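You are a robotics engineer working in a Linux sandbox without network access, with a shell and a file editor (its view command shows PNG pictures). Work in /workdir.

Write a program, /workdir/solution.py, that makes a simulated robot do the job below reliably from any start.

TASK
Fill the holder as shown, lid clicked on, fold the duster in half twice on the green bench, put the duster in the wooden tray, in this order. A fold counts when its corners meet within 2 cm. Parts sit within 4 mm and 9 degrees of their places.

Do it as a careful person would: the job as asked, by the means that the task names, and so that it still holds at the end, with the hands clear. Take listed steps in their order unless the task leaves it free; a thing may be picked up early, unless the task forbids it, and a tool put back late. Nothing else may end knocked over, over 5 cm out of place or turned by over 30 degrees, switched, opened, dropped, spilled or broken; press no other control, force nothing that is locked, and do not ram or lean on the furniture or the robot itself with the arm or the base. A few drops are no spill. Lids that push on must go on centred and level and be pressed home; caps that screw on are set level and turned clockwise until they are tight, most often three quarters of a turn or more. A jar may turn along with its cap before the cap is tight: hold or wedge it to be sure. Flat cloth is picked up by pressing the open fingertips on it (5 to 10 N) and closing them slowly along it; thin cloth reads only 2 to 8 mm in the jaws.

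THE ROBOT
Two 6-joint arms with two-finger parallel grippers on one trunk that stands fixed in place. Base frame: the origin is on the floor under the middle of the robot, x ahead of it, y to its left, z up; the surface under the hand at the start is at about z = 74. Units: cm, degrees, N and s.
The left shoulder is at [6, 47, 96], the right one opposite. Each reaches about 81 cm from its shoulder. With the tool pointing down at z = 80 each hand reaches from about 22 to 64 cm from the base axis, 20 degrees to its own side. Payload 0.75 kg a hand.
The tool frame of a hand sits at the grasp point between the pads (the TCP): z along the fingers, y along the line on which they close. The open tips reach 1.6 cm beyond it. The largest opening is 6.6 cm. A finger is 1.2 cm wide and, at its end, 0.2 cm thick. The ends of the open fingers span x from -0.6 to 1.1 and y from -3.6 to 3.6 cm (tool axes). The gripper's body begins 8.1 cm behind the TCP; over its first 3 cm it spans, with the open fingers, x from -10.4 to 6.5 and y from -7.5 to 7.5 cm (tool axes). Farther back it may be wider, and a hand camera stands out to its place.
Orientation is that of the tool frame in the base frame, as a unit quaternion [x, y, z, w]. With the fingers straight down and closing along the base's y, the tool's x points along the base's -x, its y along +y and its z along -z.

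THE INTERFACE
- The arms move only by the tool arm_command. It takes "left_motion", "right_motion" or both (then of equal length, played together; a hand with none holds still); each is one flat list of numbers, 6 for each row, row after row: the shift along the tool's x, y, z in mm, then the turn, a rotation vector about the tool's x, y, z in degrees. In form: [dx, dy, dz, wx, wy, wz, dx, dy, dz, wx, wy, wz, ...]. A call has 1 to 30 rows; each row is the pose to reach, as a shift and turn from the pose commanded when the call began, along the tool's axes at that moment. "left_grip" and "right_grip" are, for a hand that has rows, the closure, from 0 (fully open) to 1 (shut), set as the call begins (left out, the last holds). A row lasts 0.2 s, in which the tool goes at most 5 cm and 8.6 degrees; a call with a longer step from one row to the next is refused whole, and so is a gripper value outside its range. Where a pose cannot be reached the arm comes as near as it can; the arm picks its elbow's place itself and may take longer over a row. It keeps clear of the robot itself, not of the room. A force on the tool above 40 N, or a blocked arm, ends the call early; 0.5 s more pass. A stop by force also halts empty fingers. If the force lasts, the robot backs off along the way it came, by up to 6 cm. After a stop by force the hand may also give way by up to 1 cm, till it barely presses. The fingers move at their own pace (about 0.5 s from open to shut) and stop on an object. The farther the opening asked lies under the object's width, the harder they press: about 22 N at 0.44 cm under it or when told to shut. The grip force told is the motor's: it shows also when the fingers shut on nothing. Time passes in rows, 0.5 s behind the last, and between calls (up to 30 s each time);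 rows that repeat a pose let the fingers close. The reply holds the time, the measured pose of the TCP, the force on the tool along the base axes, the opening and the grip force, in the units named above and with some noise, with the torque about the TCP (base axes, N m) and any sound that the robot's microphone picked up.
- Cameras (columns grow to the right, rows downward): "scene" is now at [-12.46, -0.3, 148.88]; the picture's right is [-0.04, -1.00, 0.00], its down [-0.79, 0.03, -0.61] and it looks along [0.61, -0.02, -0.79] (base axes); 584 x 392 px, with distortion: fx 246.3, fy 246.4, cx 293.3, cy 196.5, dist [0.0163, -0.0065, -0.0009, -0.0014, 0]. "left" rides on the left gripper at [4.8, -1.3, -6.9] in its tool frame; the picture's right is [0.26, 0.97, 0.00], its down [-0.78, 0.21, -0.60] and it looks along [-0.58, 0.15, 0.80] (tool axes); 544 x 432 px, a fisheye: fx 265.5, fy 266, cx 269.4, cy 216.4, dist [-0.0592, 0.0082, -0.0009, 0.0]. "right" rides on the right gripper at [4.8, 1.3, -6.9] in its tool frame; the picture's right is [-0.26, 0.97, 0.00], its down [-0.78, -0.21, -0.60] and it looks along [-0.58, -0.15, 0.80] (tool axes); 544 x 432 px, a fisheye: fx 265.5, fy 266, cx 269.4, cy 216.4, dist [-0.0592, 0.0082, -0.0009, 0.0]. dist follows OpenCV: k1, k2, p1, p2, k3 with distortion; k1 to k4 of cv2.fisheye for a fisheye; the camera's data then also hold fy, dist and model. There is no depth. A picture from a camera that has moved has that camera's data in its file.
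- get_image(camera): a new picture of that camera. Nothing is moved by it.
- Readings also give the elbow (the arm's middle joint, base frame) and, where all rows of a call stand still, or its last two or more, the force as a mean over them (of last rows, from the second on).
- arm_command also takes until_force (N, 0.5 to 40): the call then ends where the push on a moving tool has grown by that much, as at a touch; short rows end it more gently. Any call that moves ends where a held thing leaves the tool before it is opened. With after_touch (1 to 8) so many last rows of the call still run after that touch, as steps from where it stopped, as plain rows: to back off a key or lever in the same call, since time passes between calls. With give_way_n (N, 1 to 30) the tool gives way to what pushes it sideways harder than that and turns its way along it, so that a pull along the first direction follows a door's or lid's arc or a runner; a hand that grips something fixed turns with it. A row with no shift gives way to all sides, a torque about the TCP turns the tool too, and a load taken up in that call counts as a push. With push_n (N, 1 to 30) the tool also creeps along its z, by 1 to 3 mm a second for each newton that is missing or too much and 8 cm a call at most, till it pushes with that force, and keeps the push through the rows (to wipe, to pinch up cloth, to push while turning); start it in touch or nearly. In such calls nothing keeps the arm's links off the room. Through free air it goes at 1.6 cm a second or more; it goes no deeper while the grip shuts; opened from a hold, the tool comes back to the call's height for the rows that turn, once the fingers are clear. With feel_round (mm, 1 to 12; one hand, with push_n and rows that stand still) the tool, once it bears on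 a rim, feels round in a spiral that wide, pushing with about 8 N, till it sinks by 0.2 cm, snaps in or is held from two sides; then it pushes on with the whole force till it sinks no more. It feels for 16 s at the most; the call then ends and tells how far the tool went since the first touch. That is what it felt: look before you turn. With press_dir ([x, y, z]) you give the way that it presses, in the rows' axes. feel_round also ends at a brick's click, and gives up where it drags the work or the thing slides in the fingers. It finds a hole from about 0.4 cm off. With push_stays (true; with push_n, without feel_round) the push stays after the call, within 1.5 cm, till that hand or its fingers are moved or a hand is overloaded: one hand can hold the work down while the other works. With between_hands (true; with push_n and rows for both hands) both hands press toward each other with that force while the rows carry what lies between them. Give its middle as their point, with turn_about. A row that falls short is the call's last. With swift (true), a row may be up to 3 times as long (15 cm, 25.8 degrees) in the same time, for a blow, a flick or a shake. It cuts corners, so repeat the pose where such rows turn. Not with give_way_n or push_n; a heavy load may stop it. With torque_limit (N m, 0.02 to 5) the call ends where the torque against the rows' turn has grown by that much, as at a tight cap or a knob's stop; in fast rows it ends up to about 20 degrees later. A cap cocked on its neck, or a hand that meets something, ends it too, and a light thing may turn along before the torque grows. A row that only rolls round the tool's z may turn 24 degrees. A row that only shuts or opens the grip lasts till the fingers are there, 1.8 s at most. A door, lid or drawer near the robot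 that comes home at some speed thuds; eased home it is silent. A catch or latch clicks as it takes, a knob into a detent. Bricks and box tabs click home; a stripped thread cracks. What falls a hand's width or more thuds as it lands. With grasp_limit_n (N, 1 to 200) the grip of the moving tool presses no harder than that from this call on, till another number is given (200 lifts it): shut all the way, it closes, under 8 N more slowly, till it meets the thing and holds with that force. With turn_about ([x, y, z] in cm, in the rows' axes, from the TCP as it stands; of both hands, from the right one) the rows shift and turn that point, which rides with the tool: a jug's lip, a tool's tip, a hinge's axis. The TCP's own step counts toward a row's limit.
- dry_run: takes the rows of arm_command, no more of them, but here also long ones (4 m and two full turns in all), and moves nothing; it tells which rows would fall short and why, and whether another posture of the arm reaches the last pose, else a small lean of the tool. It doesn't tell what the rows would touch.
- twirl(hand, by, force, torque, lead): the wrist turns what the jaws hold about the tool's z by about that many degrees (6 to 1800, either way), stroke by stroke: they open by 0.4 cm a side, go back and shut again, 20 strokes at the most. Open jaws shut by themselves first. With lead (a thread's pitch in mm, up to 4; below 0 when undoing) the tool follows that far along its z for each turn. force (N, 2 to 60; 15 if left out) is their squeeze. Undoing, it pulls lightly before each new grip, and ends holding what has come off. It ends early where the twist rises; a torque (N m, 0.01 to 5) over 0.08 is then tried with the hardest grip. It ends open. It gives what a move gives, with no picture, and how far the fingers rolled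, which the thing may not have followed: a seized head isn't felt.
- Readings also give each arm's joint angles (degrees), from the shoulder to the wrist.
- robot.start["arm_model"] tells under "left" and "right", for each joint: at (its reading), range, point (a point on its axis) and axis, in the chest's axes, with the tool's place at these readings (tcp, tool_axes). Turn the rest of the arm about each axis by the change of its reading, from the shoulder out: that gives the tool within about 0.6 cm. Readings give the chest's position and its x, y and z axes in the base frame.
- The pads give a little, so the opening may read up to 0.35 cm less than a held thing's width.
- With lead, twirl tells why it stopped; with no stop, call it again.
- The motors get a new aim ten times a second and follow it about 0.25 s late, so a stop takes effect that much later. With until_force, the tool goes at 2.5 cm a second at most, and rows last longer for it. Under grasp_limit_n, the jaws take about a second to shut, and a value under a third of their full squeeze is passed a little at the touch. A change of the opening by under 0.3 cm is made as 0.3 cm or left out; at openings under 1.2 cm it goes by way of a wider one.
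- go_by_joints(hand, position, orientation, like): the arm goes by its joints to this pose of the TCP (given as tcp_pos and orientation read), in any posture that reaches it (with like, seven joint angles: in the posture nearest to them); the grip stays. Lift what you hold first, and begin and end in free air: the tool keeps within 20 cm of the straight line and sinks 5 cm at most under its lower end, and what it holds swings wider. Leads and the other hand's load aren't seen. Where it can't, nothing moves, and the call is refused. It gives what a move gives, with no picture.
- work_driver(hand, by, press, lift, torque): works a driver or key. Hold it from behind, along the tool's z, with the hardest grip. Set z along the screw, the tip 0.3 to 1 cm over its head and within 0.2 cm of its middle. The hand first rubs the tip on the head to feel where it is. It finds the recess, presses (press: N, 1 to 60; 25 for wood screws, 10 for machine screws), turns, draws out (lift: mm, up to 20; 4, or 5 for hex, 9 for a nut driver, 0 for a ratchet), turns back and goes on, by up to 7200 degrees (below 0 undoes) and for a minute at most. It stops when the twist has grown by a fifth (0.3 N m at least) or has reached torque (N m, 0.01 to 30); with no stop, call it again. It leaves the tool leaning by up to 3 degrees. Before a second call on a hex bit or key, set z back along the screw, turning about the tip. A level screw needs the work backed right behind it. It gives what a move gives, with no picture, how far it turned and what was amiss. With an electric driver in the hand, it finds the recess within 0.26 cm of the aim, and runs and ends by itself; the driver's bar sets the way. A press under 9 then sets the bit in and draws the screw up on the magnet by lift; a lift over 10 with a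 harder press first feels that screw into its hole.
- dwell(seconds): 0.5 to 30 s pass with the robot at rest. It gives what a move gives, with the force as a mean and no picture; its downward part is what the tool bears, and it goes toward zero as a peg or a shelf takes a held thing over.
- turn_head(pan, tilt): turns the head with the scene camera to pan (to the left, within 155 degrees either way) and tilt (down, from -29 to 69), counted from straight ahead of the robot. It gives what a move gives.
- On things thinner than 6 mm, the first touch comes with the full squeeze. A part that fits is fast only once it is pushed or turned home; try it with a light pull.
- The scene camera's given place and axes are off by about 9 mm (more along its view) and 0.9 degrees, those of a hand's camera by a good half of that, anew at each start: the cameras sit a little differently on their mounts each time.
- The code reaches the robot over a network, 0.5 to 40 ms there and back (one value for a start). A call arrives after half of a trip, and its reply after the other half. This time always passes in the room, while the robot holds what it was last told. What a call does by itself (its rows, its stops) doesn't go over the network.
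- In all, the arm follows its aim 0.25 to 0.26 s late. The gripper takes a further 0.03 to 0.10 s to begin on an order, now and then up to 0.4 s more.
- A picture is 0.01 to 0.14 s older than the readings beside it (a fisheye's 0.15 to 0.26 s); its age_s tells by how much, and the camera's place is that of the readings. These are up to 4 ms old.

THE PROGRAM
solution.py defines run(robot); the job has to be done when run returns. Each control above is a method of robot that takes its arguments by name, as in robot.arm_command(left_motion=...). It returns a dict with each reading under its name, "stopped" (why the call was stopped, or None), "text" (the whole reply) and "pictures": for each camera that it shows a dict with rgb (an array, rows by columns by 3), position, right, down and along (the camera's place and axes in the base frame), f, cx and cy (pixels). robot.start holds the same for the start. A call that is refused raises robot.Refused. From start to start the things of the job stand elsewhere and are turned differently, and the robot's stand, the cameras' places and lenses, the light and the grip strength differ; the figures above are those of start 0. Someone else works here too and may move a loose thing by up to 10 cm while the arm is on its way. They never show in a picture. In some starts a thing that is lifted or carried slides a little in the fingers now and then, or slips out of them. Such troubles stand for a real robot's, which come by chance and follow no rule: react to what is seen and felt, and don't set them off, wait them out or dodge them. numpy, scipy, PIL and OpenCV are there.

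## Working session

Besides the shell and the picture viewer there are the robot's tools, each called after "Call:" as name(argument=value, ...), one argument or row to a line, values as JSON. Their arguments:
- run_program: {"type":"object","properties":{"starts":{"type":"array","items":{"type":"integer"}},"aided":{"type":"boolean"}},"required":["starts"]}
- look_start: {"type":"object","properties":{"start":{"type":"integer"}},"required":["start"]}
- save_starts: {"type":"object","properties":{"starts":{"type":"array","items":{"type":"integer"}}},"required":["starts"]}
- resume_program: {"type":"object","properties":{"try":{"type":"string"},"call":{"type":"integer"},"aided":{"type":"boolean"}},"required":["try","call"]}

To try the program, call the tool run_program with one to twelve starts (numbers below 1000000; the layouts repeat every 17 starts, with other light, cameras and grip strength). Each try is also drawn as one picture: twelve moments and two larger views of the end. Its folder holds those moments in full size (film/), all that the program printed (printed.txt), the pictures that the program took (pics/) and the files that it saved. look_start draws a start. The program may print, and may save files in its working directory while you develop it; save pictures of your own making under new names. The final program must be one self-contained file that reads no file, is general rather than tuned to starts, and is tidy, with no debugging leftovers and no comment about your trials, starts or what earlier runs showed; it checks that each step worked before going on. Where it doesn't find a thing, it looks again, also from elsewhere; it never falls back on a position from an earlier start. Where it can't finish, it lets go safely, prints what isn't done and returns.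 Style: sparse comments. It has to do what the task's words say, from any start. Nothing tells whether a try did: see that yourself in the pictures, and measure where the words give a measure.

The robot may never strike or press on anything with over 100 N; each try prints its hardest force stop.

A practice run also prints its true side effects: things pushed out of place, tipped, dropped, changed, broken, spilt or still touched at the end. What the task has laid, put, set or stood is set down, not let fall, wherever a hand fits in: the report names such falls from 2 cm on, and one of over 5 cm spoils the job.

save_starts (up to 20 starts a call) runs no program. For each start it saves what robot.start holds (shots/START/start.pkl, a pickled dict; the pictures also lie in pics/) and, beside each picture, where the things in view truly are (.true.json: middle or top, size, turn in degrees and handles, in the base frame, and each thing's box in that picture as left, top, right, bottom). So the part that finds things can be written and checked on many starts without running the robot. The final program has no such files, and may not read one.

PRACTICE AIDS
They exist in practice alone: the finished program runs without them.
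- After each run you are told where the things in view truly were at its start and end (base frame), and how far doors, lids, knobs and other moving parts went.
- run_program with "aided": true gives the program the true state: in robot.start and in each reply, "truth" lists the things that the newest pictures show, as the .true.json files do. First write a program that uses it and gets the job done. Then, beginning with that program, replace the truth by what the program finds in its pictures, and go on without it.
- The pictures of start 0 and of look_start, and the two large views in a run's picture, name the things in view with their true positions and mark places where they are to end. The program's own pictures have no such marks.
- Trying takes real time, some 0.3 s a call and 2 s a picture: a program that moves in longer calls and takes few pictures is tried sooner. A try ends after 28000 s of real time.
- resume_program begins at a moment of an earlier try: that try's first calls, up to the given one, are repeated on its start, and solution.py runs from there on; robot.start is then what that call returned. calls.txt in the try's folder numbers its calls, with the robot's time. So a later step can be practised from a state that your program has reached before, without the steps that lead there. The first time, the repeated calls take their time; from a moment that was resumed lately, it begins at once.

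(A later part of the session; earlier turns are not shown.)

Call:
run_program(
  starts=[4,8,9,14,12,7],
  aided=true,
)

```text
start 4: the program ran to its end; ended at 235 s after 114 calls; force stops 0; side effects: none; picture: runs/062_start4/film.png
truly, at the start (base frame, cm): polish tin middle [45.1, 20.2, 76.1], turned 174.0 degrees; lemon oil bottle middle [28.2, 36.7, 78.7], turned 114.0 degrees; round wax brush middle [55.0, 48.4, 79.6], turned 48.0 degrees; pale filler stick middle [42.3, 38.7, 77.1], turned -110.0 degrees; dark filler stick middle [47.3, 27.7, 77.1], turned 65.0 degrees; red lid middle [36.2, 23.6, 74.6], turned 104.0 degrees; duster middle [43.7, -6.0, 74.0], its own corners [[26.7, 12.4, 74.1], [25.7, -22.0, 74.1], [59.9, -23.5, 74.1], [60.7, 10.7, 74.1]], 100% lying open; green bench top [65.0, -3.0, 74.0], turned -90.0 degrees; wooden tray top [55.1, -39.1, 74.5], turned -94.0 degrees
truly, at the end (base frame, cm): polish tin middle [45.1, 20.2, 76.1], turned 174.0 degrees; lemon oil bottle middle [28.2, 36.7, 78.7], turned 114.0 degrees; round wax brush middle [55.0, 48.4, 79.6], turned 48.0 degrees; pale filler stick middle [42.3, 38.7, 77.1], turned -110.0 degrees; dark filler stick middle [47.3, 27.7, 77.1], turned 65.0 degrees; red lid middle [36.2, 23.6, 74.6], turned 104.0 degrees; duster middle [37.9, -5.2, 74.5], its own corners [[30.5, 3.0, 74.1], [28.6, 1.5, 74.2], [28.6, 2.4, 74.1], [29.7, 2.6, 74.1]], 27% lying open; green bench top [65.0, -3.0, 74.0], turned -90.0 degrees; wooden tray top [55.1, -39.1, 74.5], turned -94.0 degrees; wooden tray middle [55.1, -39.1, 75.5], turned -94.0 degrees
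state filled.pkl 39
state f1.pkl 67
state f2.pkl 114

start 8: the program ran to its end; ended at 240 s after 114 calls; force stops 0; side effects: none; picture: runs/062_start8/film.png
truly, at the start (base frame, cm): polish tin middle [40.7, 20.7, 76.1], turned -104.0 degrees; lemon oil bottle middle [41.3, 39.5, 78.7], turned -97.0 degrees; round wax brush middle [49.6, 29.5, 79.6], turned 103.0 degrees; pale filler stick middle [37.8, 32.3, 77.1], turned 117.0 degrees; dark filler stick middle [56.9, 46.0, 77.1], turned -82.0 degrees; red lid middle [29.5, 40.2, 74.6], turned 76.0 degrees; duster middle [47.6, -4.9, 74.0], its own corners [[30.5, 13.4, 74.1], [29.7, -20.9, 74.1], [63.8, -22.4, 74.1], [64.6, 11.8, 74.1]], 100% lying open; green bench top [65.0, -3.0, 74.0], turned -90.0 degrees; wooden tray top [55.9, -43.3, 74.5], turned -63.0 degrees
truly, at the end (base frame, cm): polish tin middle [40.7, 20.7, 76.1], turned -104.0 degrees; lemon oil bottle middle [41.3, 39.5, 78.7], turned -97.0 degrees; round wax brush middle [49.6, 29.5, 79.6], turned 103.0 degrees; pale filler stick middle [37.8, 32.3, 77.1], turned 117.0 degrees; dark filler stick middle [56.9, 46.0, 77.1], turned -82.0 degrees; red lid middle [29.5, 40.2, 74.6], turned 76.0 degrees; duster middle [38.6, -6.1, 74.8], its own corners [[31.2, 0.8, 74.1], [29.1, 0.8, 74.2], [29.3, 0.1, 74.1], [30.1, 1.0, 74.1]], 27% lying open; green bench top [65.0, -3.0, 74.0], turned -90.0 degrees; wooden tray top [55.9, -43.3, 74.5], turned -63.0 degrees; wooden tray middle [55.9, -43.3, 75.5], turned -63.0 degrees
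state filled.pkl 39
state f1.pkl 67
state f2.pkl 114

start 9: the program ran to its end; ended at 242 s after 113 calls; force stops 0; side effects: none; picture: runs/062_start9/film.png
truly, at the start (base frame, cm): polish tin middle [40.1, 29.4, 76.1], turned 36.0 degrees; lemon oil bottle middle [41.5, 17.8, 78.7], turned 180.0 degrees; round wax brush middle [41.0, 39.8, 79.6], turned -85.0 degrees; pale filler stick middle [32.5, 30.5, 77.1], turned -55.0 degrees; dark filler stick middle [47.7, 43.1, 77.1], turned 42.0 degrees; red lid middle [41.7, 47.8, 74.6], turned 80.0 degrees; duster middle [44.3, -3.4, 74.0], its own corners [[25.5, 13.2, 74.1], [28.0, -21.1, 74.1], [62.2, -19.3, 74.1], [59.7, 15.0, 74.1]], 100% lying open; green bench top [65.0, -3.0, 74.0], turned -90.0 degrees; wooden tray top [55.9, -44.2, 74.5], turned -75.0 degrees
truly, at the end (base frame, cm): polish tin middle [40.1, 29.4, 76.1], turned 36.0 degrees; lemon oil bottle middle [41.5, 17.8, 78.7], turned 180.0 degrees; round wax brush middle [41.0, 39.8, 79.6], turned -85.0 degrees; pale filler stick middle [32.5, 30.5, 77.1], turned -55.0 degrees; dark filler stick middle [47.7, 43.1, 77.1], turned 42.0 degrees; red lid middle [41.7, 47.8, 74.6], turned 80.0 degrees; duster middle [38.2, -5.1, 74.7], its own corners [[31.1, 3.3, 74.1], [29.3, 2.1, 74.2], [29.1, 2.7, 74.1], [30.3, 2.3, 74.1]], 28% lying open; green bench top [65.0, -3.0, 74.0], turned -90.0 degrees; wooden tray top [55.9, -44.2, 74.5], turned -75.0 degrees; wooden tray middle [55.9, -44.2, 75.5], turned -75.0 degrees
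state filled.pkl 39
state f1.pkl 64
state f2.pkl 113

start 14: the program ran to its end; ended at 237 s after 109 calls; force stops 0; side effects: none; picture: runs/062_start14/film.png
truly, at the start (base frame, cm): polish tin middle [42.9, 17.9, 76.1], turned -173.0 degrees; lemon oil bottle middle [39.8, 43.7, 78.7], turned 147.0 degrees; round wax brush middle [44.9, 34.7, 79.6], turned -68.0 degrees; pale filler stick middle [45.1, 24.0, 77.1], turned -115.0 degrees; dark filler stick middle [28.2, 32.2, 77.1], turned -125.0 degrees; red lid middle [37.4, 34.0, 74.6], turned -174.0 degrees; duster middle [47.0, -3.1, 74.0], its own corners [[29.7, 14.9, 74.1], [29.4, -19.5, 74.1], [63.5, -20.3, 74.1], [63.8, 14.0, 74.1]], 100% lying open; green bench top [65.0, -3.0, 74.0], turned -90.0 degrees; wooden tray top [44.2, -36.3, 74.5], turned -78.0 degrees
truly, at the end (base frame, cm): polish tin middle [42.9, 17.9, 76.1], turned -173.0 degrees; lemon oil bottle middle [39.8, 43.7, 78.7], turned 147.0 degrees; round wax brush middle [44.9, 34.7, 79.6], turned -68.0 degrees; pale filler stick middle [45.1, 24.0, 77.1], turned -115.0 degrees; dark filler stick middle [28.2, 32.2, 77.1], turned -125.0 degrees; red lid middle [37.4, 34.0, 74.6], turned -174.0 degrees; duster middle [37.9, -4.9, 74.7], its own corners [[30.5, 2.6, 74.1], [28.9, 3.0, 74.1], [28.5, 2.7, 74.1], [29.8, 1.1, 74.1]], 26% lying open; green bench top [65.0, -3.0, 74.0], turned -90.0 degrees; wooden tray top [44.2, -36.3, 74.5], turned -78.0 degrees; wooden tray middle [44.2, -36.3, 75.5], turned -78.0 degrees
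state filled.pkl 40
state f1.pkl 66
state f2.pkl 109

start 12: the program ran to its end; ended at 226 s after 108 calls; force stops 0; side effects: none; picture: runs/062_start12/film.png
truly, at the start (base frame, cm): polish tin middle [27.4, 36.7, 76.1], turned -134.0 degrees; lemon oil bottle middle [26.7, 26.8, 78.7], turned 75.0 degrees; round wax brush middle [38.6, 44.1, 79.6], turned 120.0 degrees; pale filler stick middle [32.4, 51.0, 77.1], turned -79.0 degrees; dark filler stick middle [37.2, 35.7, 77.1], turned 15.0 degrees; red lid middle [31.7, 19.6, 74.6], turned 16.0 degrees; duster middle [40.2, -0.9, 74.0], its own corners [[23.2, 17.5, 74.1], [22.2, -16.9, 74.1], [56.4, -18.5, 74.1], [57.2, 15.8, 74.1]], 100% lying open; green bench top [60.0, -3.0, 74.0], turned -90.0 degrees; wooden tray top [51.3, -44.4, 74.5], turned -96.0 degrees
truly, at the end (base frame, cm): polish tin middle [27.4, 36.7, 76.1], turned -134.0 degrees; lemon oil bottle middle [26.7, 26.8, 78.7], turned 75.0 degrees; round wax brush middle [38.6, 44.1, 79.6], turned 120.0 degrees; pale filler stick middle [32.4, 51.0, 77.1], turned -79.0 degrees; dark filler stick middle [37.2, 35.7, 77.1], turned 15.0 degrees; red lid middle [31.7, 19.6, 74.6], turned 16.0 degrees; duster middle [36.9, -4.5, 74.7], its own corners [[29.3, 3.5, 74.1], [28.0, 2.9, 74.4], [27.5, 2.8, 74.2], [28.4, 2.3, 74.1]], 26% lying open; green bench top [60.0, -3.0, 74.0], turned -90.0 degrees; wooden tray top [51.3, -44.4, 74.5], turned -96.0 degrees; wooden tray middle [51.3, -44.4, 75.5], turned -96.0 degrees
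state filled.pkl 39
state f1.pkl 67
state f2.pkl 108

start 7: the program ran to its end; ended at 251 s after 117 calls; force stops 0; side effects: none; picture: runs/062_start7/film.png
truly, at the start (base frame, cm): polish tin middle [41.7, 12.3, 76.1], turned 31.0 degrees; lemon oil bottle middle [36.5, 31.3, 78.7], turned -80.0 degrees; round wax brush middle [49.4, 38.6, 79.6], turned 31.0 degrees; pale filler stick middle [48.8, 17.7, 77.1], turned -63.0 degrees; dark filler stick middle [40.7, 42.2, 77.1], turned 78.0 degrees; red lid middle [29.4, 21.4, 74.6], turned -35.0 degrees; duster middle [45.6, -12.7, 74.0], its own corners [[30.1, 7.0, 74.1], [26.4, -27.2, 74.1], [60.3, -31.5, 74.1], [64.0, 2.6, 74.1]], 100% lying open; green bench top [65.0, -13.0, 74.0], turned -90.0 degrees; wooden tray top [41.0, -50.3, 74.5], turned -83.0 degrees; leaflet middle [76.7, 17.8, 87.3], turned -96.0 degrees
truly, at the end (base frame, cm): polish tin middle [41.7, 12.4, 76.1], turned 30.0 degrees; lemon oil bottle middle [36.5, 31.3, 78.7], turned -80.0 degrees; round wax brush middle [49.4, 38.6, 79.6], turned 31.0 degrees; pale filler stick middle [48.8, 17.7, 77.1], turned -63.0 degrees; dark filler stick middle [40.7, 42.2, 77.1], turned 78.0 degrees; red lid middle [29.4, 21.4, 74.6], turned -35.0 degrees; duster middle [37.6, -3.9, 74.9], its own corners [[30.5, 2.8, 74.1], [29.5, 4.6, 74.2], [30.0, 5.7, 74.1], [30.2, 2.7, 74.1]], 27% lying open; green bench top [65.0, -13.0, 74.0], turned -90.0 degrees; wooden tray top [41.0, -50.3, 74.5], turned -83.0 degrees; wooden tray middle [41.0, -50.3, 75.5], turned -83.0 degrees
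state filled.pkl 40
state f1.pkl 70
state f2.pkl 117
```

```bash
cd /workdir; for d in runs/062*; do echo $d; awk '/^plan \[\(/{f=1} f||/TROUBLE/' $d/debug.txt | grep -v "bear\|ends\|^time" | cut -c1-170; done
```

```text
runs/062_start12
plan [(-4, 15), (-4, 0)] 21.75
  band [0.43 0.01] [0.92 1.34]
90 pinched c3 28.7 10.4 74.1 x -0.6 -0.6 -0.2 y 0.6 -29.9 -30.3 all 30.9 w 0.24 0.7
98 hanging c3 20.9 3.1 76.7 x 0.8 -0.8 -0.8 y 0.4 0.0 0.0 z 0.0 0.6 -0.1 all 1.8 w 0.24 0.16
100 ramp4 c3 28.1 2.5 74.1 x 1.0 -0.3 -0.9 y 1.1 0.8 0.8 all 1.9
102 ramp1.5 c3 28.4 2.3 74.1 x 0.9 -0.4 -0.9 y 1.1 0.5 0.5 all 1.9
107 released c3 28.4 2.3 74.1 x 0.9 -0.4 -0.9 y 1.2 0.6 0.5 all 1.9
runs/062_start14
plan [(0, 15), (0, 0)] 24.0
  band [0.29 0.1 ] [1.31 1.6 ]
84 pinched c3 28.2 11.7 74.1 x -0.2 0.8 0.8 y 0.7 -29.9 -30.4 all 31.1 w 0.38 0.84
92 hanging c3 21.9 2.7 76.9 x -0.1 -2.1 -1.5 y 0.8 0.3 -0.2 z 0.2 0.7 -0.1 all 2.2 w 0.32 0.19
94 edge4 c3 28.2 1.3 74.1 x 0.4 0.0 -0.5 y 1.1 2.1 1.7 all 2.1
96 edge1.5 c3 28.4 1.3 74.1 x 0.3 -0.1 -0.5 y 1.2 2.0 1.7 all 2.0
98 hanging c3 21.5 1.7 77.3 x 0.0 -1.5 0.0 y 1.4 1.1 0.8 z 0.3 0.7 -0.1 all 2.0 w 0.32 0.17
101 ramp4 c3 29.6 1.1 74.1 x 0.7 -0.9 -1.3 y 1.5 1.9 1.6 all 2.1
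103 ramp1.5 c3 29.8 1.1 74.1 x 0.7 -0.9 -1.3 y 1.5 1.8 1.5 all 2.0
108 released c3 29.8 1.1 74.1 x 0.7 -0.9 -1.3 y 1.5 1.9 1.6 all 2.1
runs/062_start4
plan [(-1, 15), (-1, 0)] 24.25
  band [0.31 0.06] [1.04 1.38]
89 pinched c3 28.7 10.0 74.1 x -0.5 -0.4 -0.2 y 0.6 -29.9 -30.2 all 30.8 w 0.27 0.7
97 hanging c3 22.9 2.6 76.4 x 0.9 -2.9 -3.0 y 0.3 -1.0 -0.1 all 4.0 w 0.27 0.22
99 edge4 c3 27.8 1.5 74.1 x 1.5 -0.5 -0.3 y 0.9 0.5 1.3 all 2.0
101 edge1.5 c3 27.9 1.4 74.1 x 1.4 -0.5 -0.4 y 1.0 0.2 1.1 all 2.1
103 hanging c3 20.7 2.4 76.9 x 0.5 -1.2 -1.2 y 0.0 -0.9 0.1 all 1.9 w 0.27 0.22
106 ramp4 c3 29.6 2.8 74.1 x 0.8 -1.2 -1.2 y 0.3 -0.6 0.3 all 2.2
108 ramp1.5 c3 29.7 2.5 74.1 x 0.8 -1.1 -1.1 y 0.5 -1.1 -0.2 all 2.5
113 released c3 29.7 2.6 74.1 x 0.8 -1.1 -1.1 y 0.4 -1.1 -0.2 all 2.4
runs/062_start7
plan [(3, 15), (3, 0)] 24.25
  band [0.19 0.19] [1.17 1.44]
92 pinched c3 28.6 10.2 74.1 x 0.4 -0.1 -0.1 y 0.5 -30.5 -30.5 all 31.0 w 0.33 0.8
100 hanging c3 22.3 3.0 77.1 x 0.8 -2.1 -2.2 y -0.8 0.3 1.4 all 3.7 w 0.23 0.15
102 edge4 c3 28.7 2.9 74.1 x 0.1 -0.6 0.2 y 0.1 1.1 2.5 all 2.5
104 edge1.5 c3 28.9 2.8 74.1 x 0.1 -0.7 0.0 y 0.0 1.0 2.5 all 2.5
106 hanging c3 20.3 2.8 77.8 x 0.2 -0.9 -1.0 y -0.5 0.5 1.6 all 2.4 w 0.23 0.15
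109 ramp4 c3 29.9 2.5 74.1 x 0.4 -0.9 -0.5 y 0.2 1.7 2.9 all 2.9
111 ramp1.5 c3 30.2 2.7 74.1 x 0.3 -0.5 -0.1 y 0.1 1.8 3.0 all 3.0
116 released c3 30.2 2.7 74.1 x 0.3 -0.7 -0.2 y 0.1 1.9 3.0 all 3.0
runs/062_start8
plan [(-4, 15), (-4, 0)] 24.25
  band [0.33 0.01] [1.11 1.35]
89 pinched c3 29.0 9.9 74.1 x -0.3 -1.1 -1.2 y 0.8 -30.0 -29.9 all 30.8 w 0.23 0.73
97 hanging c3 22.2 0.5 76.7 x 0.1 -1.9 -1.6 y 0.6 -1.0 -1.4 all 2.6 w 0.2 0.2
99 edge4 c3 28.8 0.5 74.2 x 0.2 -0.9 -0.9 y -0.8 1.3 0.9 all 2.4
101 edge1.5 c3 28.9 0.5 74.1 x 0.2 -1.1 -1.0 y -0.8 1.1 0.8 all 2.3
103 hanging c3 19.0 0.5 77.4 x 2.2 0.0 0.2 y 0.1 -0.7 -1.3 all 2.4 w 0.2 0.2
106 ramp4 c3 29.5 0.6 74.1 x 1.4 -0.8 -0.6 y 0.0 -0.2 -0.8 all 2.2
108 ramp1.5 c3 30.1 0.9 74.1 x 1.0 -1.0 -0.8 y -0.2 -0.2 -0.8 all 2.0
113 released c3 30.1 1.0 74.1 x 1.1 -1.0 -0.8 y -0.2 -0.2 -0.9 all 2.1
runs/062_start9
plan [(-1, 15), (-1, 0)] 24.0
  band [0.28 0.04] [0.98 1.3 ]
88 pinched c3 29.0 10.1 74.1 x -0.2 -0.3 0.0 y 0.8 -29.9 -30.2 all 31.0 w 0.2 0.79
96 hanging c3 21.8 3.3 76.9 x 0.1 -2.1 -1.3 y 0.5 -0.4 0.1 z 0.0 0.5 -0.2 all 2.4 w 0.2 0.18
98 edge4 c3 29.1 2.6 74.2 x 0.3 -0.6 -0.3 y 0.8 0.2 1.0 all 1.1
100 edge1.5 c3 29.3 2.3 74.2 x 0.3 -0.6 -0.4 y 0.8 0.0 0.8 all 1.2
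102 hanging c3 20.9 2.9 77.5 x 0.3 -1.5 -1.1 y 0.5 -0.6 -0.1 z 0.0 0.4 -0.1 all 2.1 w 0.2 0.18
105 ramp4 c3 30.0 2.6 74.1 x 0.9 -1.0 -1.2 y 1.0 0.0 0.7 all 2.1
107 ramp1.5 c3 30.3 2.2 74.1 x 0.8 -1.0 -1.2 y 1.1 -0.3 0.4 all 2.3
112 released c3 30.3 2.3 74.1 x 0.8 -1.0 -1.2 y 1.0 -0.2 0.4 all 2.2
```

```bash
cd /workdir && ls && wc -l src/* && cat mk.sh mb.sh mx.sh last.sh sum.sh
```

```text
anchor.py
ba.py
camlib.py
colstat.py
crops.py
dbg.sh
errfit.py
fric.py
grip.py
kin.py
last.sh
lib.py
mb.sh
mk.sh
mont.py
mx.sh
pics
prof.py
runs
shots
show.py
solution.py
src
start0
states
sum.sh
t1.py
t10.py
t11.py
t12.py
t13.py
t14.py
t15.py
t16.py
t17.py
t18.py
t19.py
t2.py
t20.py
t21.py
t22.py
t23.py
t24.py
t25.py
t26.py
t27.py
t28.py
t29.py
t3.py
t30.py
t31.py
t32.py
t33.py
t34.py
t35.py
t36.py
t37.py
t38.py
t39.py
t4.py
t40.py
t41.py
t42.py
t43.py
t44.py
t45.py
t46.py
t47.py
t5.py
t6.py
t7.py
t8.py
t9.py
tab.py
tri.py
   225 src/cell.py
    82 src/cloth.py
    53 src/cloth_old.py
   298 src/core.py
    88 src/dev.py
    25 src/e1.py
    16 src/e10.py
    33 src/e11.py
    29 src/e12.py
    51 src/e13.py
    55 src/e14.py
    21 src/e14_.py
    68 src/e15.py
    34 src/e15_.py
    75 src/e16.py
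    13 src/e16_.py
     5 src/e17.py
    43 src/e18.py
    45 src/e19.py
    23 src/e2.py
    16 src/e20.py
    29 src/e21.py
    16 src/e22.py
     5 src/e23.py
     5 src/e24.py
    31 src/e25.py
    24 src/e26.py
     4 src/e27.py
     3 src/e28.py
    24 src/e3.py
    24 src/e4.py
    43 src/e5.py
    39 src/e6.py
     9 src/e7.py
     7 src/e8.py
    16 src/e9.py
   288 src/fill.py
   318 src/fold.py
   314 src/fold_049.py
   223 src/fold_old.py
   159 src/g.py
    17 src/main.py
   101 src/survey.py
    20 src/t_all.py
    50 src/t_b1.py
    78 src/t_c.py
    21 src/t_cal.py
    40 src/t_cloth1.py
    16 src/t_fill.py
    18 src/t_fold.py
    17 src/t_hand.py
    24 src/t_model.py
    22 src/t_mot.py
    62 src/tow_t.py
   524 src/vision.py
  3889 total
cd /workdir/src; cat core.py vision.py survey.py cell.py fill.py cloth.py fold.py main.py dev.py $1.py > ../solution.py; cd ..; python -c "import solution"
cd /workdir/src; cat core.py vision.py survey.py cell.py fill.py cloth.py fold.py main.py dev.py g.py $1.py > ../solution.py; cd ..; python -c "import solution"
cd /workdir/src; cat core.py vision.py survey.py cell.py fill.py cloth.py fold.py main.py dev.py t_c.py g.py $1.py | sed "s/^STATE = ''/STATE = '$2'/" > ../solution.py; cd ..; python -c "import solution"
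cd /workdir; d=$(ls -d runs/* | tail -1); cut -c1-${W:-200} $d/debug.txt; [ -n "$1" ] && python show.py $d "$@"; true
for d in /workdir/runs/$1*; do echo "== $d"; awk '/^time/{f=1} f||/SETBACK|TROUBLE/' $d/debug.txt | grep -v "${X:-bear\|ends\|^landings\|outline\|^time\|^corner}" | sed 's/\.0\b//g' | cut -c1-${W:-150}; done
```

```bash
cd /workdir && cat src/core.py src/cell.py
```

```text
"""Fills the polish holder, folds the duster twice and lays it in the tray (cm, degrees, N)."""
import itertools
from contextlib import suppress

import cv2
import numpy as np
from scipy.spatial import cKDTree
from scipy.spatial.transform import Rotation

BENCH = 74.0
AHEAD, LEFT, UP = np.eye(3)
OPEN = 6.6
TIP = 1.65


class Trouble(Exception):
    """A step that could not be done."""


class Setback(Trouble):
    """A step that went wrong and is worth another try."""


class NoWay(Setback):
    """A move that the arm can't make; nothing has been moved."""


# ---------------------------------------------------------------- geometry

def turn(vector):
    return cv2.Rodrigues(np.radians(np.asarray(vector, float)))[0]


def turn_of(matrix):
    return Rotation.from_matrix(matrix).as_rotvec(degrees=True)


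def unit(v):
    v = np.asarray(v, float)
    return v / (np.linalg.norm(v, axis=-1, keepdims=True) + 1e-12)


def heading(v):
    return float(np.degrees(np.arctan2(v[1], v[0])))


def wrap(angle, period=360.0):
    return (angle + period / 2) % period - period / 2


class Pose:
    def __init__(self, p=(0, 0, 0), R=None):
        self.p = np.array(p, float)
        self.R = np.eye(3) if R is None else np.array(R, float)

    def __matmul__(self, other):
        return Pose(self(other.p), self.R @ other.R)

    def __call__(self, points):
        return np.asarray(points, float) @ self.R.T + self.p

    def inverse(self):
        return Pose(-self.R.T @ self.p, self.R.T)

    def shifted(self, shift):
        return Pose(self.p + shift, self.R)

    def at_height(self, z):
        return Pose([self.p[0], self.p[1], z], self.R)

    def nudged(self, x):
        return Pose(self.p + x[:3], turn(x[3:6]) @ self.R)

    def toward(self, other, share):
        spin = turn_of(other.R @ self.R.T)
        return Pose(self.p + share * (other.p - self.p), turn(share * spin) @ self.R)

    def gap(self, other):
        return np.linalg.norm(other.p - self.p), np.linalg.norm(turn_of(other.R @ self.R.T))


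def standing(x, y, yaw=0.0, z=BENCH):
    return Pose([x, y, z], turn([0, 0, yaw]))


def downward(yaw=0.0, lean=0.0):
    """Tool axes with the fingers down, the camera facing yaw and the tips swung that way by lean."""
    return turn([0, 0, yaw]) @ turn([0, -lean, 0]) @ np.diag([-1.0, 1.0, -1.0])


def line(a, b, step=3.0):
    far, spin = a.gap(b)
    n = int(max(1, np.ceil(far / step), np.ceil(spin / 5.5)))
    return [a.toward(b, (i + 1) / n) for i in range(n)]


# ---------------------------------------------------------------- arms

JOINTS = [0, 1, 3, 4, 5, 6]
DEAD_BAND = np.array([0.27, 0.63, 0.38, 0.04, 0.04, 0.28])
SAG = np.array([0.0, -0.27, 0.0, 0.0, 0.0, 0.0])


class Arm:
    """Kinematics of one arm, with the joint and camera offsets that calibration finds."""

    def __init__(self, start, side):
        model = start["arm_model"][side]
        chest = Pose(start["chest position"], np.array(start["chest axes"]).T)
        self.side = side
        self.zero = np.array(model["at"])[JOINTS]
        self.limits = np.array(model["range"])[JOINTS]
        self.points = chest(np.array(model["point"])[JOINTS])
        self.axes = unit(np.array(model["axis"])[JOINTS] @ chest.R.T)
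        tool_axes = Rotation.from_matrix(np.array(model["tool_axes"]).T).as_matrix()
        self.tool = chest @ Pose(model["tcp"], tool_axes)
        self.shoulder = self.points[1]
        self.wrist = self.tool.inverse()(self.points[4])
        self.span = np.linalg.norm(np.diff(self.points[[1, 2, 4]], axis=0), axis=1).sum()
        self.offsets = np.zeros(6)
        self.lag = np.zeros(6)
        self.read(start)
        self.mount = self.forward(self.q).inverse() @ camera_pose(start["pictures"][side])
        self.eye = self.mount

    def read(self, reply):
        side = self.side
        told = Pose(reply[side + "_tcp_pos"], Rotation.from_quat(reply[side + "_orientation"]).as_matrix())
        self.q = self.solve(told, np.array(reply[side + "_joint angles"])[JOINTS])[0]
        self.width = reply[side + "_width"]
        self.force = np.array(reply.get(side + "_mean force", reply[side + "_wrist_force"]))

    def chain(self, q):
        frame, axes, points = Pose(), [], []
        for axis, point, angle in zip(self.axes, self.points, q - self.zero):
            axes.append(frame.R @ axis)
            points.append(frame(point))
            R = turn(axis * angle)
            frame = frame @ Pose(point - R @ point, R)
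        return frame @ self.tool, np.array(axes), np.array(points)

    def forward(self, q):
        return self.chain(q)[0]

    def solve(self, goal, q):
        q = np.array(q, float)
        for _ in range(40):
            pose, axes, points = self.chain(q)
            J = np.c_[np.cross(axes, pose.p - points), 10 * axes].T
            error = np.r_[goal.p - pose.p, 10 * np.radians(turn_of(goal.R @ pose.R.T))]
            if np.abs(error).max() < 2e-3:
                return q, True
            step = np.degrees(np.linalg.solve(J.T @ J + 0.02 * np.eye(6), J.T @ error))
            q += step * min(1.0, 20.0 / np.abs(step).max())
        return q, False

    @property
    def pose(self):
        return self.forward(self.q + self.offsets)

    def posture(self, pose, seed=None, easy=False):
        """Joint readings that put the tool at pose, or None; easy leaves room for corrections."""
        if not self.spans([pose], 0.0):
            return None
        if seed is None:
            waist = heading(pose.p - self.shoulder) - heading(self.tool.p - self.shoulder)
            seed = np.array([self.zero[0] + waist * self.axes[0][2], 25, 85, 0, 70, 0.0])
            seed[5] = wrap(turn_of(self.forward(seed).R.T @ pose.R)[2] * (self.axes[5] @ self.tool.R[:, 2]))
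        q, found = self.solve(pose, seed + self.offsets)
        q = q - self.offsets
        spare = np.array([8, 4, 8, 12, 12, 12]) if easy else 1.5
        inside = (q > self.limits[:, 0] + spare).all() and (q < self.limits[:, 1] - spare).all()
        return q if found and inside and q[2] > (26 if easy else 9) and q[4] > (18 if easy else 8) else None

    def spans(self, poses, spare=0.75):
        return all(np.linalg.norm(pose(self.wrist) - self.shoulder) < self.span - spare for pose in poses)

    def keeps_to(self, poses):
        """Whether the arm can go through the poses without changing its posture."""
        q = None
        for pose in poses:
            q = self.posture(pose, q)
            if q is None or np.abs(q - self.limits.mean(1))[-1] > np.ptp(self.limits[-1]) / 2 - 10:
                return False
        return True

    def joint_path(self, poses, q=None):
        path, q = [], self.q if q is None else q
        for pose in poses:
            q = self.posture(pose, q)
            if q is None:
                raise NoWay(f"the {self.side} hand can't reach {pose.p.round(1)}")
            path.append(q)
        return path

    def rows(self, path, settle):
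        """Rows that lead each joint by its dead band, so that the tool itself follows the path."""
        last, lead, aims = self.q, np.zeros(6), []
        for q in path:
            lead = np.where(np.abs(q - last) > 0.02, np.sign(q - last) * DEAD_BAND, lead)
            aims.append(q + lead)
            last = q
        if settle:
            aims += [aims[-1], aims[-1], last]
        return self.aiming(aims)

    def aiming(self, aims):
        base = self.forward(self.q + self.lag + SAG).inverse()
        steps = [base @ self.forward(aim + SAG) for aim in aims]
        self.aim = aims[-1]
        return [float(v) for s in steps for v in np.r_[10 * s.p, turn_of(s.R)]]


def camera_pose(picture):
    axes = np.array([picture["right"], picture["down"], picture["along"]]).T
    return Pose(picture["position"], Rotation.from_matrix(axes).as_matrix())


class Rig:
    def __init__(self, robot):
        self.robot = robot
        self.left, self.right = Arm(robot.start, "left"), Arm(robot.start, "right")
        self.arms = (self.left, self.right)
        self.heard = ""

    def call(self, control, **arguments):
        try:
            reply = getattr(self.robot, control)(**arguments)
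        except self.robot.Refused as refusal:
            raise Trouble(f"{control} was refused: {refusal}")
        for arm in self.arms:
            arm.read(reply)
        self.heard += str(reply.get("heard") or "")
        return reply

    def play(self, paths, settle=True, pressing=False, **options):
        """Runs joint paths of equal length; pressing keeps what the arms fell short as their lag."""
        count = len(next(iter(paths.values())))
        for first in range(0, count, 26):
            final = first + 26 >= count
            motions = {arm.side + "_motion": arm.rows(path[first:first + 26], settle and final)
                       for arm, path in paths.items()}
            before = {arm: arm.q for arm in paths}
            reply = self.call("arm_command", **motions, **options)
            for arm, path in paths.items():
                if reply["stopped"]:
                    arm.lag = np.clip(arm.q - before[arm], -DEAD_BAND, DEAD_BAND)
                elif pressing or not (settle and final):
                    arm.lag = arm.aim - arm.q
                else:
                    arm.lag = np.clip(0.4 * (arm.aim - arm.q), -0.2, 0.2)
            if reply["stopped"]:
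                break
        return reply

    def aim(self, arm, aims):
        """Gives the motors these angles as they are, to press with."""
        reply = self.call("arm_command", **{arm.side + "_motion": arm.aiming(aims)})
        arm.lag = np.zeros(6) if reply["stopped"] else arm.aim - arm.q
        return reply

    def follow(self, arm, poses, step=3.0, **options):
        path, last = [], arm.pose
        for pose in poses:
            path += line(last, pose, step)
            last = pose
        return self.play({arm: arm.joint_path(path)}, **options)

    def together(self, goals, step=1.5, **options):
        """Moves the hands through their lists of poses in step with each other."""
        paths = {arm: [arm.pose] for arm in goals}
        for poses in zip(*goals.values()):
            n = max(len(line(path[-1], pose, step)) for path, pose in zip(paths.values(), poses))
            for path, pose in zip(paths.values(), poses):
                path += [path[-1].toward(pose, (i + 1) / n) for i in range(n)]
        return self.play({arm: arm.joint_path(path[1:]) for arm, path in paths.items()}, **options)

    def go(self, arm, *poses, within=None, **options):
        before = arm.force
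        reply = self.follow(arm, poses, **options)
        for _ in range(4 if within else 0):
            far, spin = arm.pose.gap(poses[-1])
            if reply["stopped"] or far + spin / 8 < within or np.linalg.norm(arm.force - before) > 8:
                break
            reply = self.follow(arm, poses[-1:])
        return reply

    def grip(self, arms, width, **options):
        for arm in [arms] if isinstance(arms, Arm) else arms:
            options.update({arm.side + "_motion": [0.0] * 6, arm.side + "_grip": float(np.clip(1 - width / OPEN, 0, 1))})
        return self.call("arm_command", **options)

    def push(self, arm, force, rows, **options):
        """Bears straight down with that force while the rows stand still."""
        down = [float(v) for v in -UP @ arm.pose.R]
        reply = self.call("arm_command", **{arm.side + "_motion": [0.0] * 6 * rows}, push_n=force, press_dir=down, **options)
        arm.lag = np.zeros(6)
        return reply


# ---------------------------------------------------------------- the bench and what stands on it

HEADROOM = 89.5


def lattice(xs, ys, zs, spacing=1.1):
    axes = [np.linspace(low, high, 1 + int(np.ceil((high - low) / spacing))) for low, high in (xs, ys)]
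    return np.array(np.meshgrid(*axes, zs)).reshape(3, -1).T


def hand_points(width):
    """Points over the gripper, its camera and the wrist, in the tool frame."""
    levels = [row[2] for row in FINGER][::-1]
    xs, ys = (np.array([row[i] for row in FINGER])[::-1] for i in (0, 1))
    finger = np.array([[x, y + width / 2, z] for z in np.arange(TIP, -6.6, -0.68)
                       for x in np.linspace(*(np.interp(z, levels, column) for column in xs.T), 4)
                       for y in (np.interp(z, levels, column) for column in ys.T)])
    rail, lens = lattice((-1.8, 1.9), (-7.7, 7.7), [-7.1, -9.9]), lattice((4, 6.5), (-3, 3), [-6.6])
    bracket, box = lattice((-3.6, -2.5), (-2.6, 2.6), [-8.1]), lattice((-10.8, -5), (-2.7, 2.7), [-9.3])
    return np.vstack([finger, finger * (1, -1, 1), rail, lens, bracket, box, lattice((-11.5, 4), (-3, 3), [-12, -18], 3)])


def lying(part, spot, yaw):
    """The part on its side over spot, its top toward yaw."""
    R = turn([0, 0, yaw]) @ turn([0, 90, 0])
    return Pose(spot + part.radius * UP - part.height / 2 * R[:, 2], R)


def is_lying(pose):
    return pose.R[2, 2] < 0.7


class Cell:
    """What the robot knows of the bench, and the moves that keep clear of it."""

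    def __init__(self, robot):
        self.robot = robot
        self.rig = Rig(robot)
        self.holder, self.tray, self.leaflet = Holder(), Tray(), Leaflet()
        self.parts = make_parts()
        self.seated = []
        self.survey = None

    def bodies(self, *without):
        return [body for body in (self.holder, self.tray, self.leaflet, *self.parts)
                if body.pose is not None and body not in without]

    def clutter(self):
        return self.bodies(self.holder, self.tray, self.leaflet)

    def look(self, arm=None):
        camera = arm.side if arm else "scene"
        view = View(self.robot.get_image(camera=camera)["pictures"][camera], arm)
        if self.survey and not arm:
            view.pose = self.survey.head_pose(view)
        return view

    def clearance(self, poses, points, *without):
        spots = np.concatenate([pose(points) for pose in poses])
        gaps = [body.depth_outside(body.pose.inverse()(spots)).min() for body in self.bodies(*without)]
        trunk = np.maximum(spots[:, 0] - 18, spots[:, 2] - 83.5).min()
        return min([trunk] + gaps)

    def leg(self, arm, q, goal, points, load, floor):
        """A joint path from q up, across and down, at the lowest height over floor that clears everything."""
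        start = arm.forward(q + arm.offsets)
        for height in np.arange(max(floor, min(start.p[2], goal.p[2])), 108, 1.0):
            up, over = (pose.at_height(max(height, pose.p[2])) for pose in (start, goal))
            first, last = arm.posture(up, q) if height > start.p[2] else q, arm.posture(over)
            if first is None or last is None:
                continue
            poses = [arm.forward(first + (last - first) * s + arm.offsets) for s in np.linspace(0, 1, 33)]
            far, spin = 32 * np.max([a.gap(b) for a, b in zip(poses, poses[1:])], 0)
            n = int(np.ceil(max(far / 3.5, spin / 6.5, np.abs(last - first).max() / 6, 1)))
            low = min(pose(points)[:, 2].min() for pose in poses)
            if low > max(BENCH + 1.2, floor - 3.5) and self.clearance(poses, points, load) > 1.3:
                rise = arm.joint_path(line(start, up), q) if height > start.p[2] + 0.3 else []
                fall = arm.joint_path(line(over, goal), last) if height > goal.p[2] + 0.3 else []
                return rise + [first + (last - first) * i / n for i in range(n + 1)] + fall

    def route(self, arm, goal, load, floor):
        """The direct way to goal, else one by a place nearer to the shoulder, where the arm can rise higher."""
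        points = hand_points(arm.width)
        if load:
            points = np.r_[points, load.held(load.solid())]
        path = self.leg(arm, arm.q, goal, points, load, floor)
        for end, yaw in [(end, yaw) for yaw in (0, 35, -35, 70, -70) for end in (goal, arm.pose)]:
            if path:
                return path
            via = end.shifted(11 * turn([0, 0, yaw]) @ unit((arm.shoulder - end.p) * (1, 1, 0)))
            if arm.posture(via) is not None and self.clearance(line(via.at_height(100), via, 1.5), points, load) > 1.3:
                first = self.leg(arm, arm.q, via, points, load, floor)
                second = first and self.leg(arm, first[-1], goal, points, load, floor)
                path = second and first + second
        raise NoWay(f"the {arm.side} hand has no clear way to {goal.p.round(1)}")

    def travel(self, arm, goal, load=None, floor=HEADROOM, **options):
        return self.rig.play({arm: self.route(arm, goal, load, floor)}, **options)

    def vantage(self, arm, spot, yaw=0.0, lean=0.0):
        """Moves to the nearest free pose to the one given, and takes a picture there."""
        back = unit((arm.shoulder - spot) * (1, 1, 0))
        for retreat in (0, 2, -2, 4, -4, 6, -6, 9, -9, 12, 16, 20):
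            pose = Pose(spot + retreat * back, downward(yaw, lean))
            if arm.spans([pose], 1.5) and arm.posture(pose) is not None and self.clearance([pose], hand_points(OPEN)) > 2.5:
                with suppress(NoWay):
                    self.travel(arm, pose)
                    break
        return self.look(arm)

    def park(self, *arms):
        for arm in arms:
            self.travel(arm, Pose([30, 1.1 * arm.shoulder[1], 102], downward()))

    # ------------------------------------------------------------ first looks

    def find_fixture(self, body, view, xs, ys, yaws):
        others = self.bodies(body)
        score, pose = search(body, [view], xs, ys, [turn([0, 0, yaw]) for yaw in yaws], others=others)
        pose = search_near(body, [view], pose, 1.5, 0.5, range(-6, 7, 2), others)[1]
        fits = [Fit(body, [view], pose, [2, 2, 1.5, 1, 1, 5], reaches) for reaches in ((8, 6, 4, 3, 2, 1.5), (4, 3, 2, 1.5))]
        fit = max(fits, key=lambda fit: fit.support)
        print(body.name, round(score, 2), round(fit.support, 2), fit.pose.p)
        if score > 0.1 and fit.support > 0.5:
            body.pose = standing(*view.on_plane(fit.pose.p, BENCH)[:2], heading(fit.pose.R[:, 0]))

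    def take_stock(self):
        rig = self.rig
        unsure = [arm for arm in rig.arms if not find_eye(View(self.robot.start["pictures"][arm.side], arm))]
        self.park(*rig.arms)
        for arm in unsure:
            find_eye(self.look(arm))
        self.survey = Survey(rig.arms)
        for pan, tilt in ((0, 48), (15, 42), (-15, 55)):
            rig.call("turn_head", pan=pan, tilt=tilt)
            view = self.look()
            if self.holder.pose is None:
                self.find_fixture(self.holder, view, np.arange(30, 76), np.arange(-5, 66), range(-40, 41, 10))
            if self.tray.pose is None:
                self.find_fixture(self.tray, view, np.arange(28, 76, 1.5), np.arange(-72, 10, 1.5), range(-45, 45, 9))
            if self.leaflet.pose is None:
                self.find_fixture(self.leaflet, view, np.arange(45, 105, 1.5), np.arange(-10, 70, 2), range(-36, 37, 6))
            for landmark in self.bodies(self.leaflet):
                self.survey.sight(view, landmark)
            if self.holder.pose and self.tray.pose:
                return view
        raise Trouble("the holder or the tray is not to be seen")

    def calibrate(self, arm, own, other):
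        """Learns the arm's errors from looks at its own landmark and at the other arm's."""
        views, seen = [], 0
        for landmark, stations in (own, other):
            for x, y, z, yaw, lean in stations:
                views.append(self.vantage(arm, landmark.pose.p + (x, y, z), yaw, lean))
                if self.survey.sight(views[-1], landmark, rough=seen < 3):
                    seen += 1
                    self.survey.solve()
            if seen < 3:
                raise Trouble(f"the {arm.side} hand's camera can't make out the {landmark.name}")
        print(arm.side, seen, arm.offsets, self.survey.sizes.round(1))
        for view in views:
            view.refresh()
        return views

    # ------------------------------------------------------------ loose parts

    def refine(self, part, views, guess, settled=True):
        """How well the views bear out the part near guess, and its pose there (None if they don't)."""
        others = self.bodies(part, self.leaflet)
        fallen = is_lying(guess)
        spread = [0.5, 0.5, 0.2, 0.4, 0.4, 4 if fallen or part.symmetry else 0.01]
        if fallen and not settled:
            spread[2:5] = 0.6, 6, 6
        yaws = (-8, -4, 0, 4, 8) if fallen and not settled else (0,)
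        score, pose = search_near(part, views, guess, 0.6, 0.15, yaws, [o for o in others if o in self.parts])
        yaws = range(-45, 45, 15) if part.symmetry and not (fallen or settled) else (0,)
        starts = [guess] + [spun(part, pose, yaw) for yaw in yaws]
        fit = best_fit(Fit(part, views, start, spread, (5, 3, 2, 2), others, part.height / 2 * UP) for start in starts)
        print("  refine", part.name, score, fit.support, fit.expected, fit.pose.p, fit.pose.R[:, 2] if fallen else heading(fit.pose.R[:, 0]))
        return score + fit.support, fit.pose if score > 0 and fit.support > 0.4 and score + fit.support > 0.8 else None

    def locate(self, part, views):
        """Looks for the part on the bench and on the holder, standing or else lying."""
        part.pose, holder = None, self.holder
        x, y, _ = holder.pose.p
        spots = lattice((max(20, x - 40), x + 20), (y - 38, y + 34), [BENCH], 0.7)
        spots[holder.depth_outside(holder.pose.inverse()(spots + UP)) < 0, 2] += holder.height
        others = self.bodies(holder, self.leaflet)
        for other in others:
            spots = spots[other.depth_outside(other.pose.inverse()(spots + 0.6 * UP)) > 0.6 * part.radius]
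        scores = appearance(part, np.eye(3), spots, views)[0]
        found = [(0, None)]
        for _ in range(3):
            if max(merit for merit, _ in found) < 1.25:
                spot = spots[scores.argmax()]
                scores[np.linalg.norm(spots - spot, axis=1) < 4] = -1
                found.append(self.refine(part, views, Pose(spot), False))
        if max(merit for merit, _ in found) < 1.25 and part.height > part.radius:
            green = np.mean([sample(view.likeness("green"), view.project(spots + part.radius * UP)) for view in views], 0)
            guesses = []
            for pose in (lying(part, 0, yaw) for yaw in range(0, 360, 12)):
                feet = spots[green < 0.6] + pose.p
                scores = appearance(part, pose.R, feet, views, others)[0]
                guesses.append((-scores.max(), Pose(feet[scores.argmax()], pose.R)))
            found += [self.refine(part, views, guess, False) for _, guess in sorted(guesses, key=lambda pair: pair[0])[:3]]
        pose = max(found, key=lambda pair: pair[0] * bool(pair[1]))[1]
        if pose and part.symmetry and is_lying(pose) and part.last_seen is not None:
            # A stick's ends look alike; its foot is the one nearer to where it stood.
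            pose = min(pose, spun(part, pose, 180), key=lambda p: np.linalg.norm(p.p - part.last_seen))
        if pose:
            part.pose, part.last_seen = pose, pose.p

    def missing(self, parts, view):
        """Those of the parts that ought to show in the view, but don't."""
        gone = []
        for part in parts:
            others = [other for other in self.bodies(part) if other in self.parts]
            share = appearance(part, part.pose.R, part.pose.p[None], [view], others)[1][0]
            score = search_near(part, [view], part.pose, 0.6, 0.3, others=others)[0]
            print("    review", part.name, share, score) if share > 0.3 and score < 0.3 else None
            if share > 0.4 and score < 0.0:
                gone.append(part)
        return gone
```

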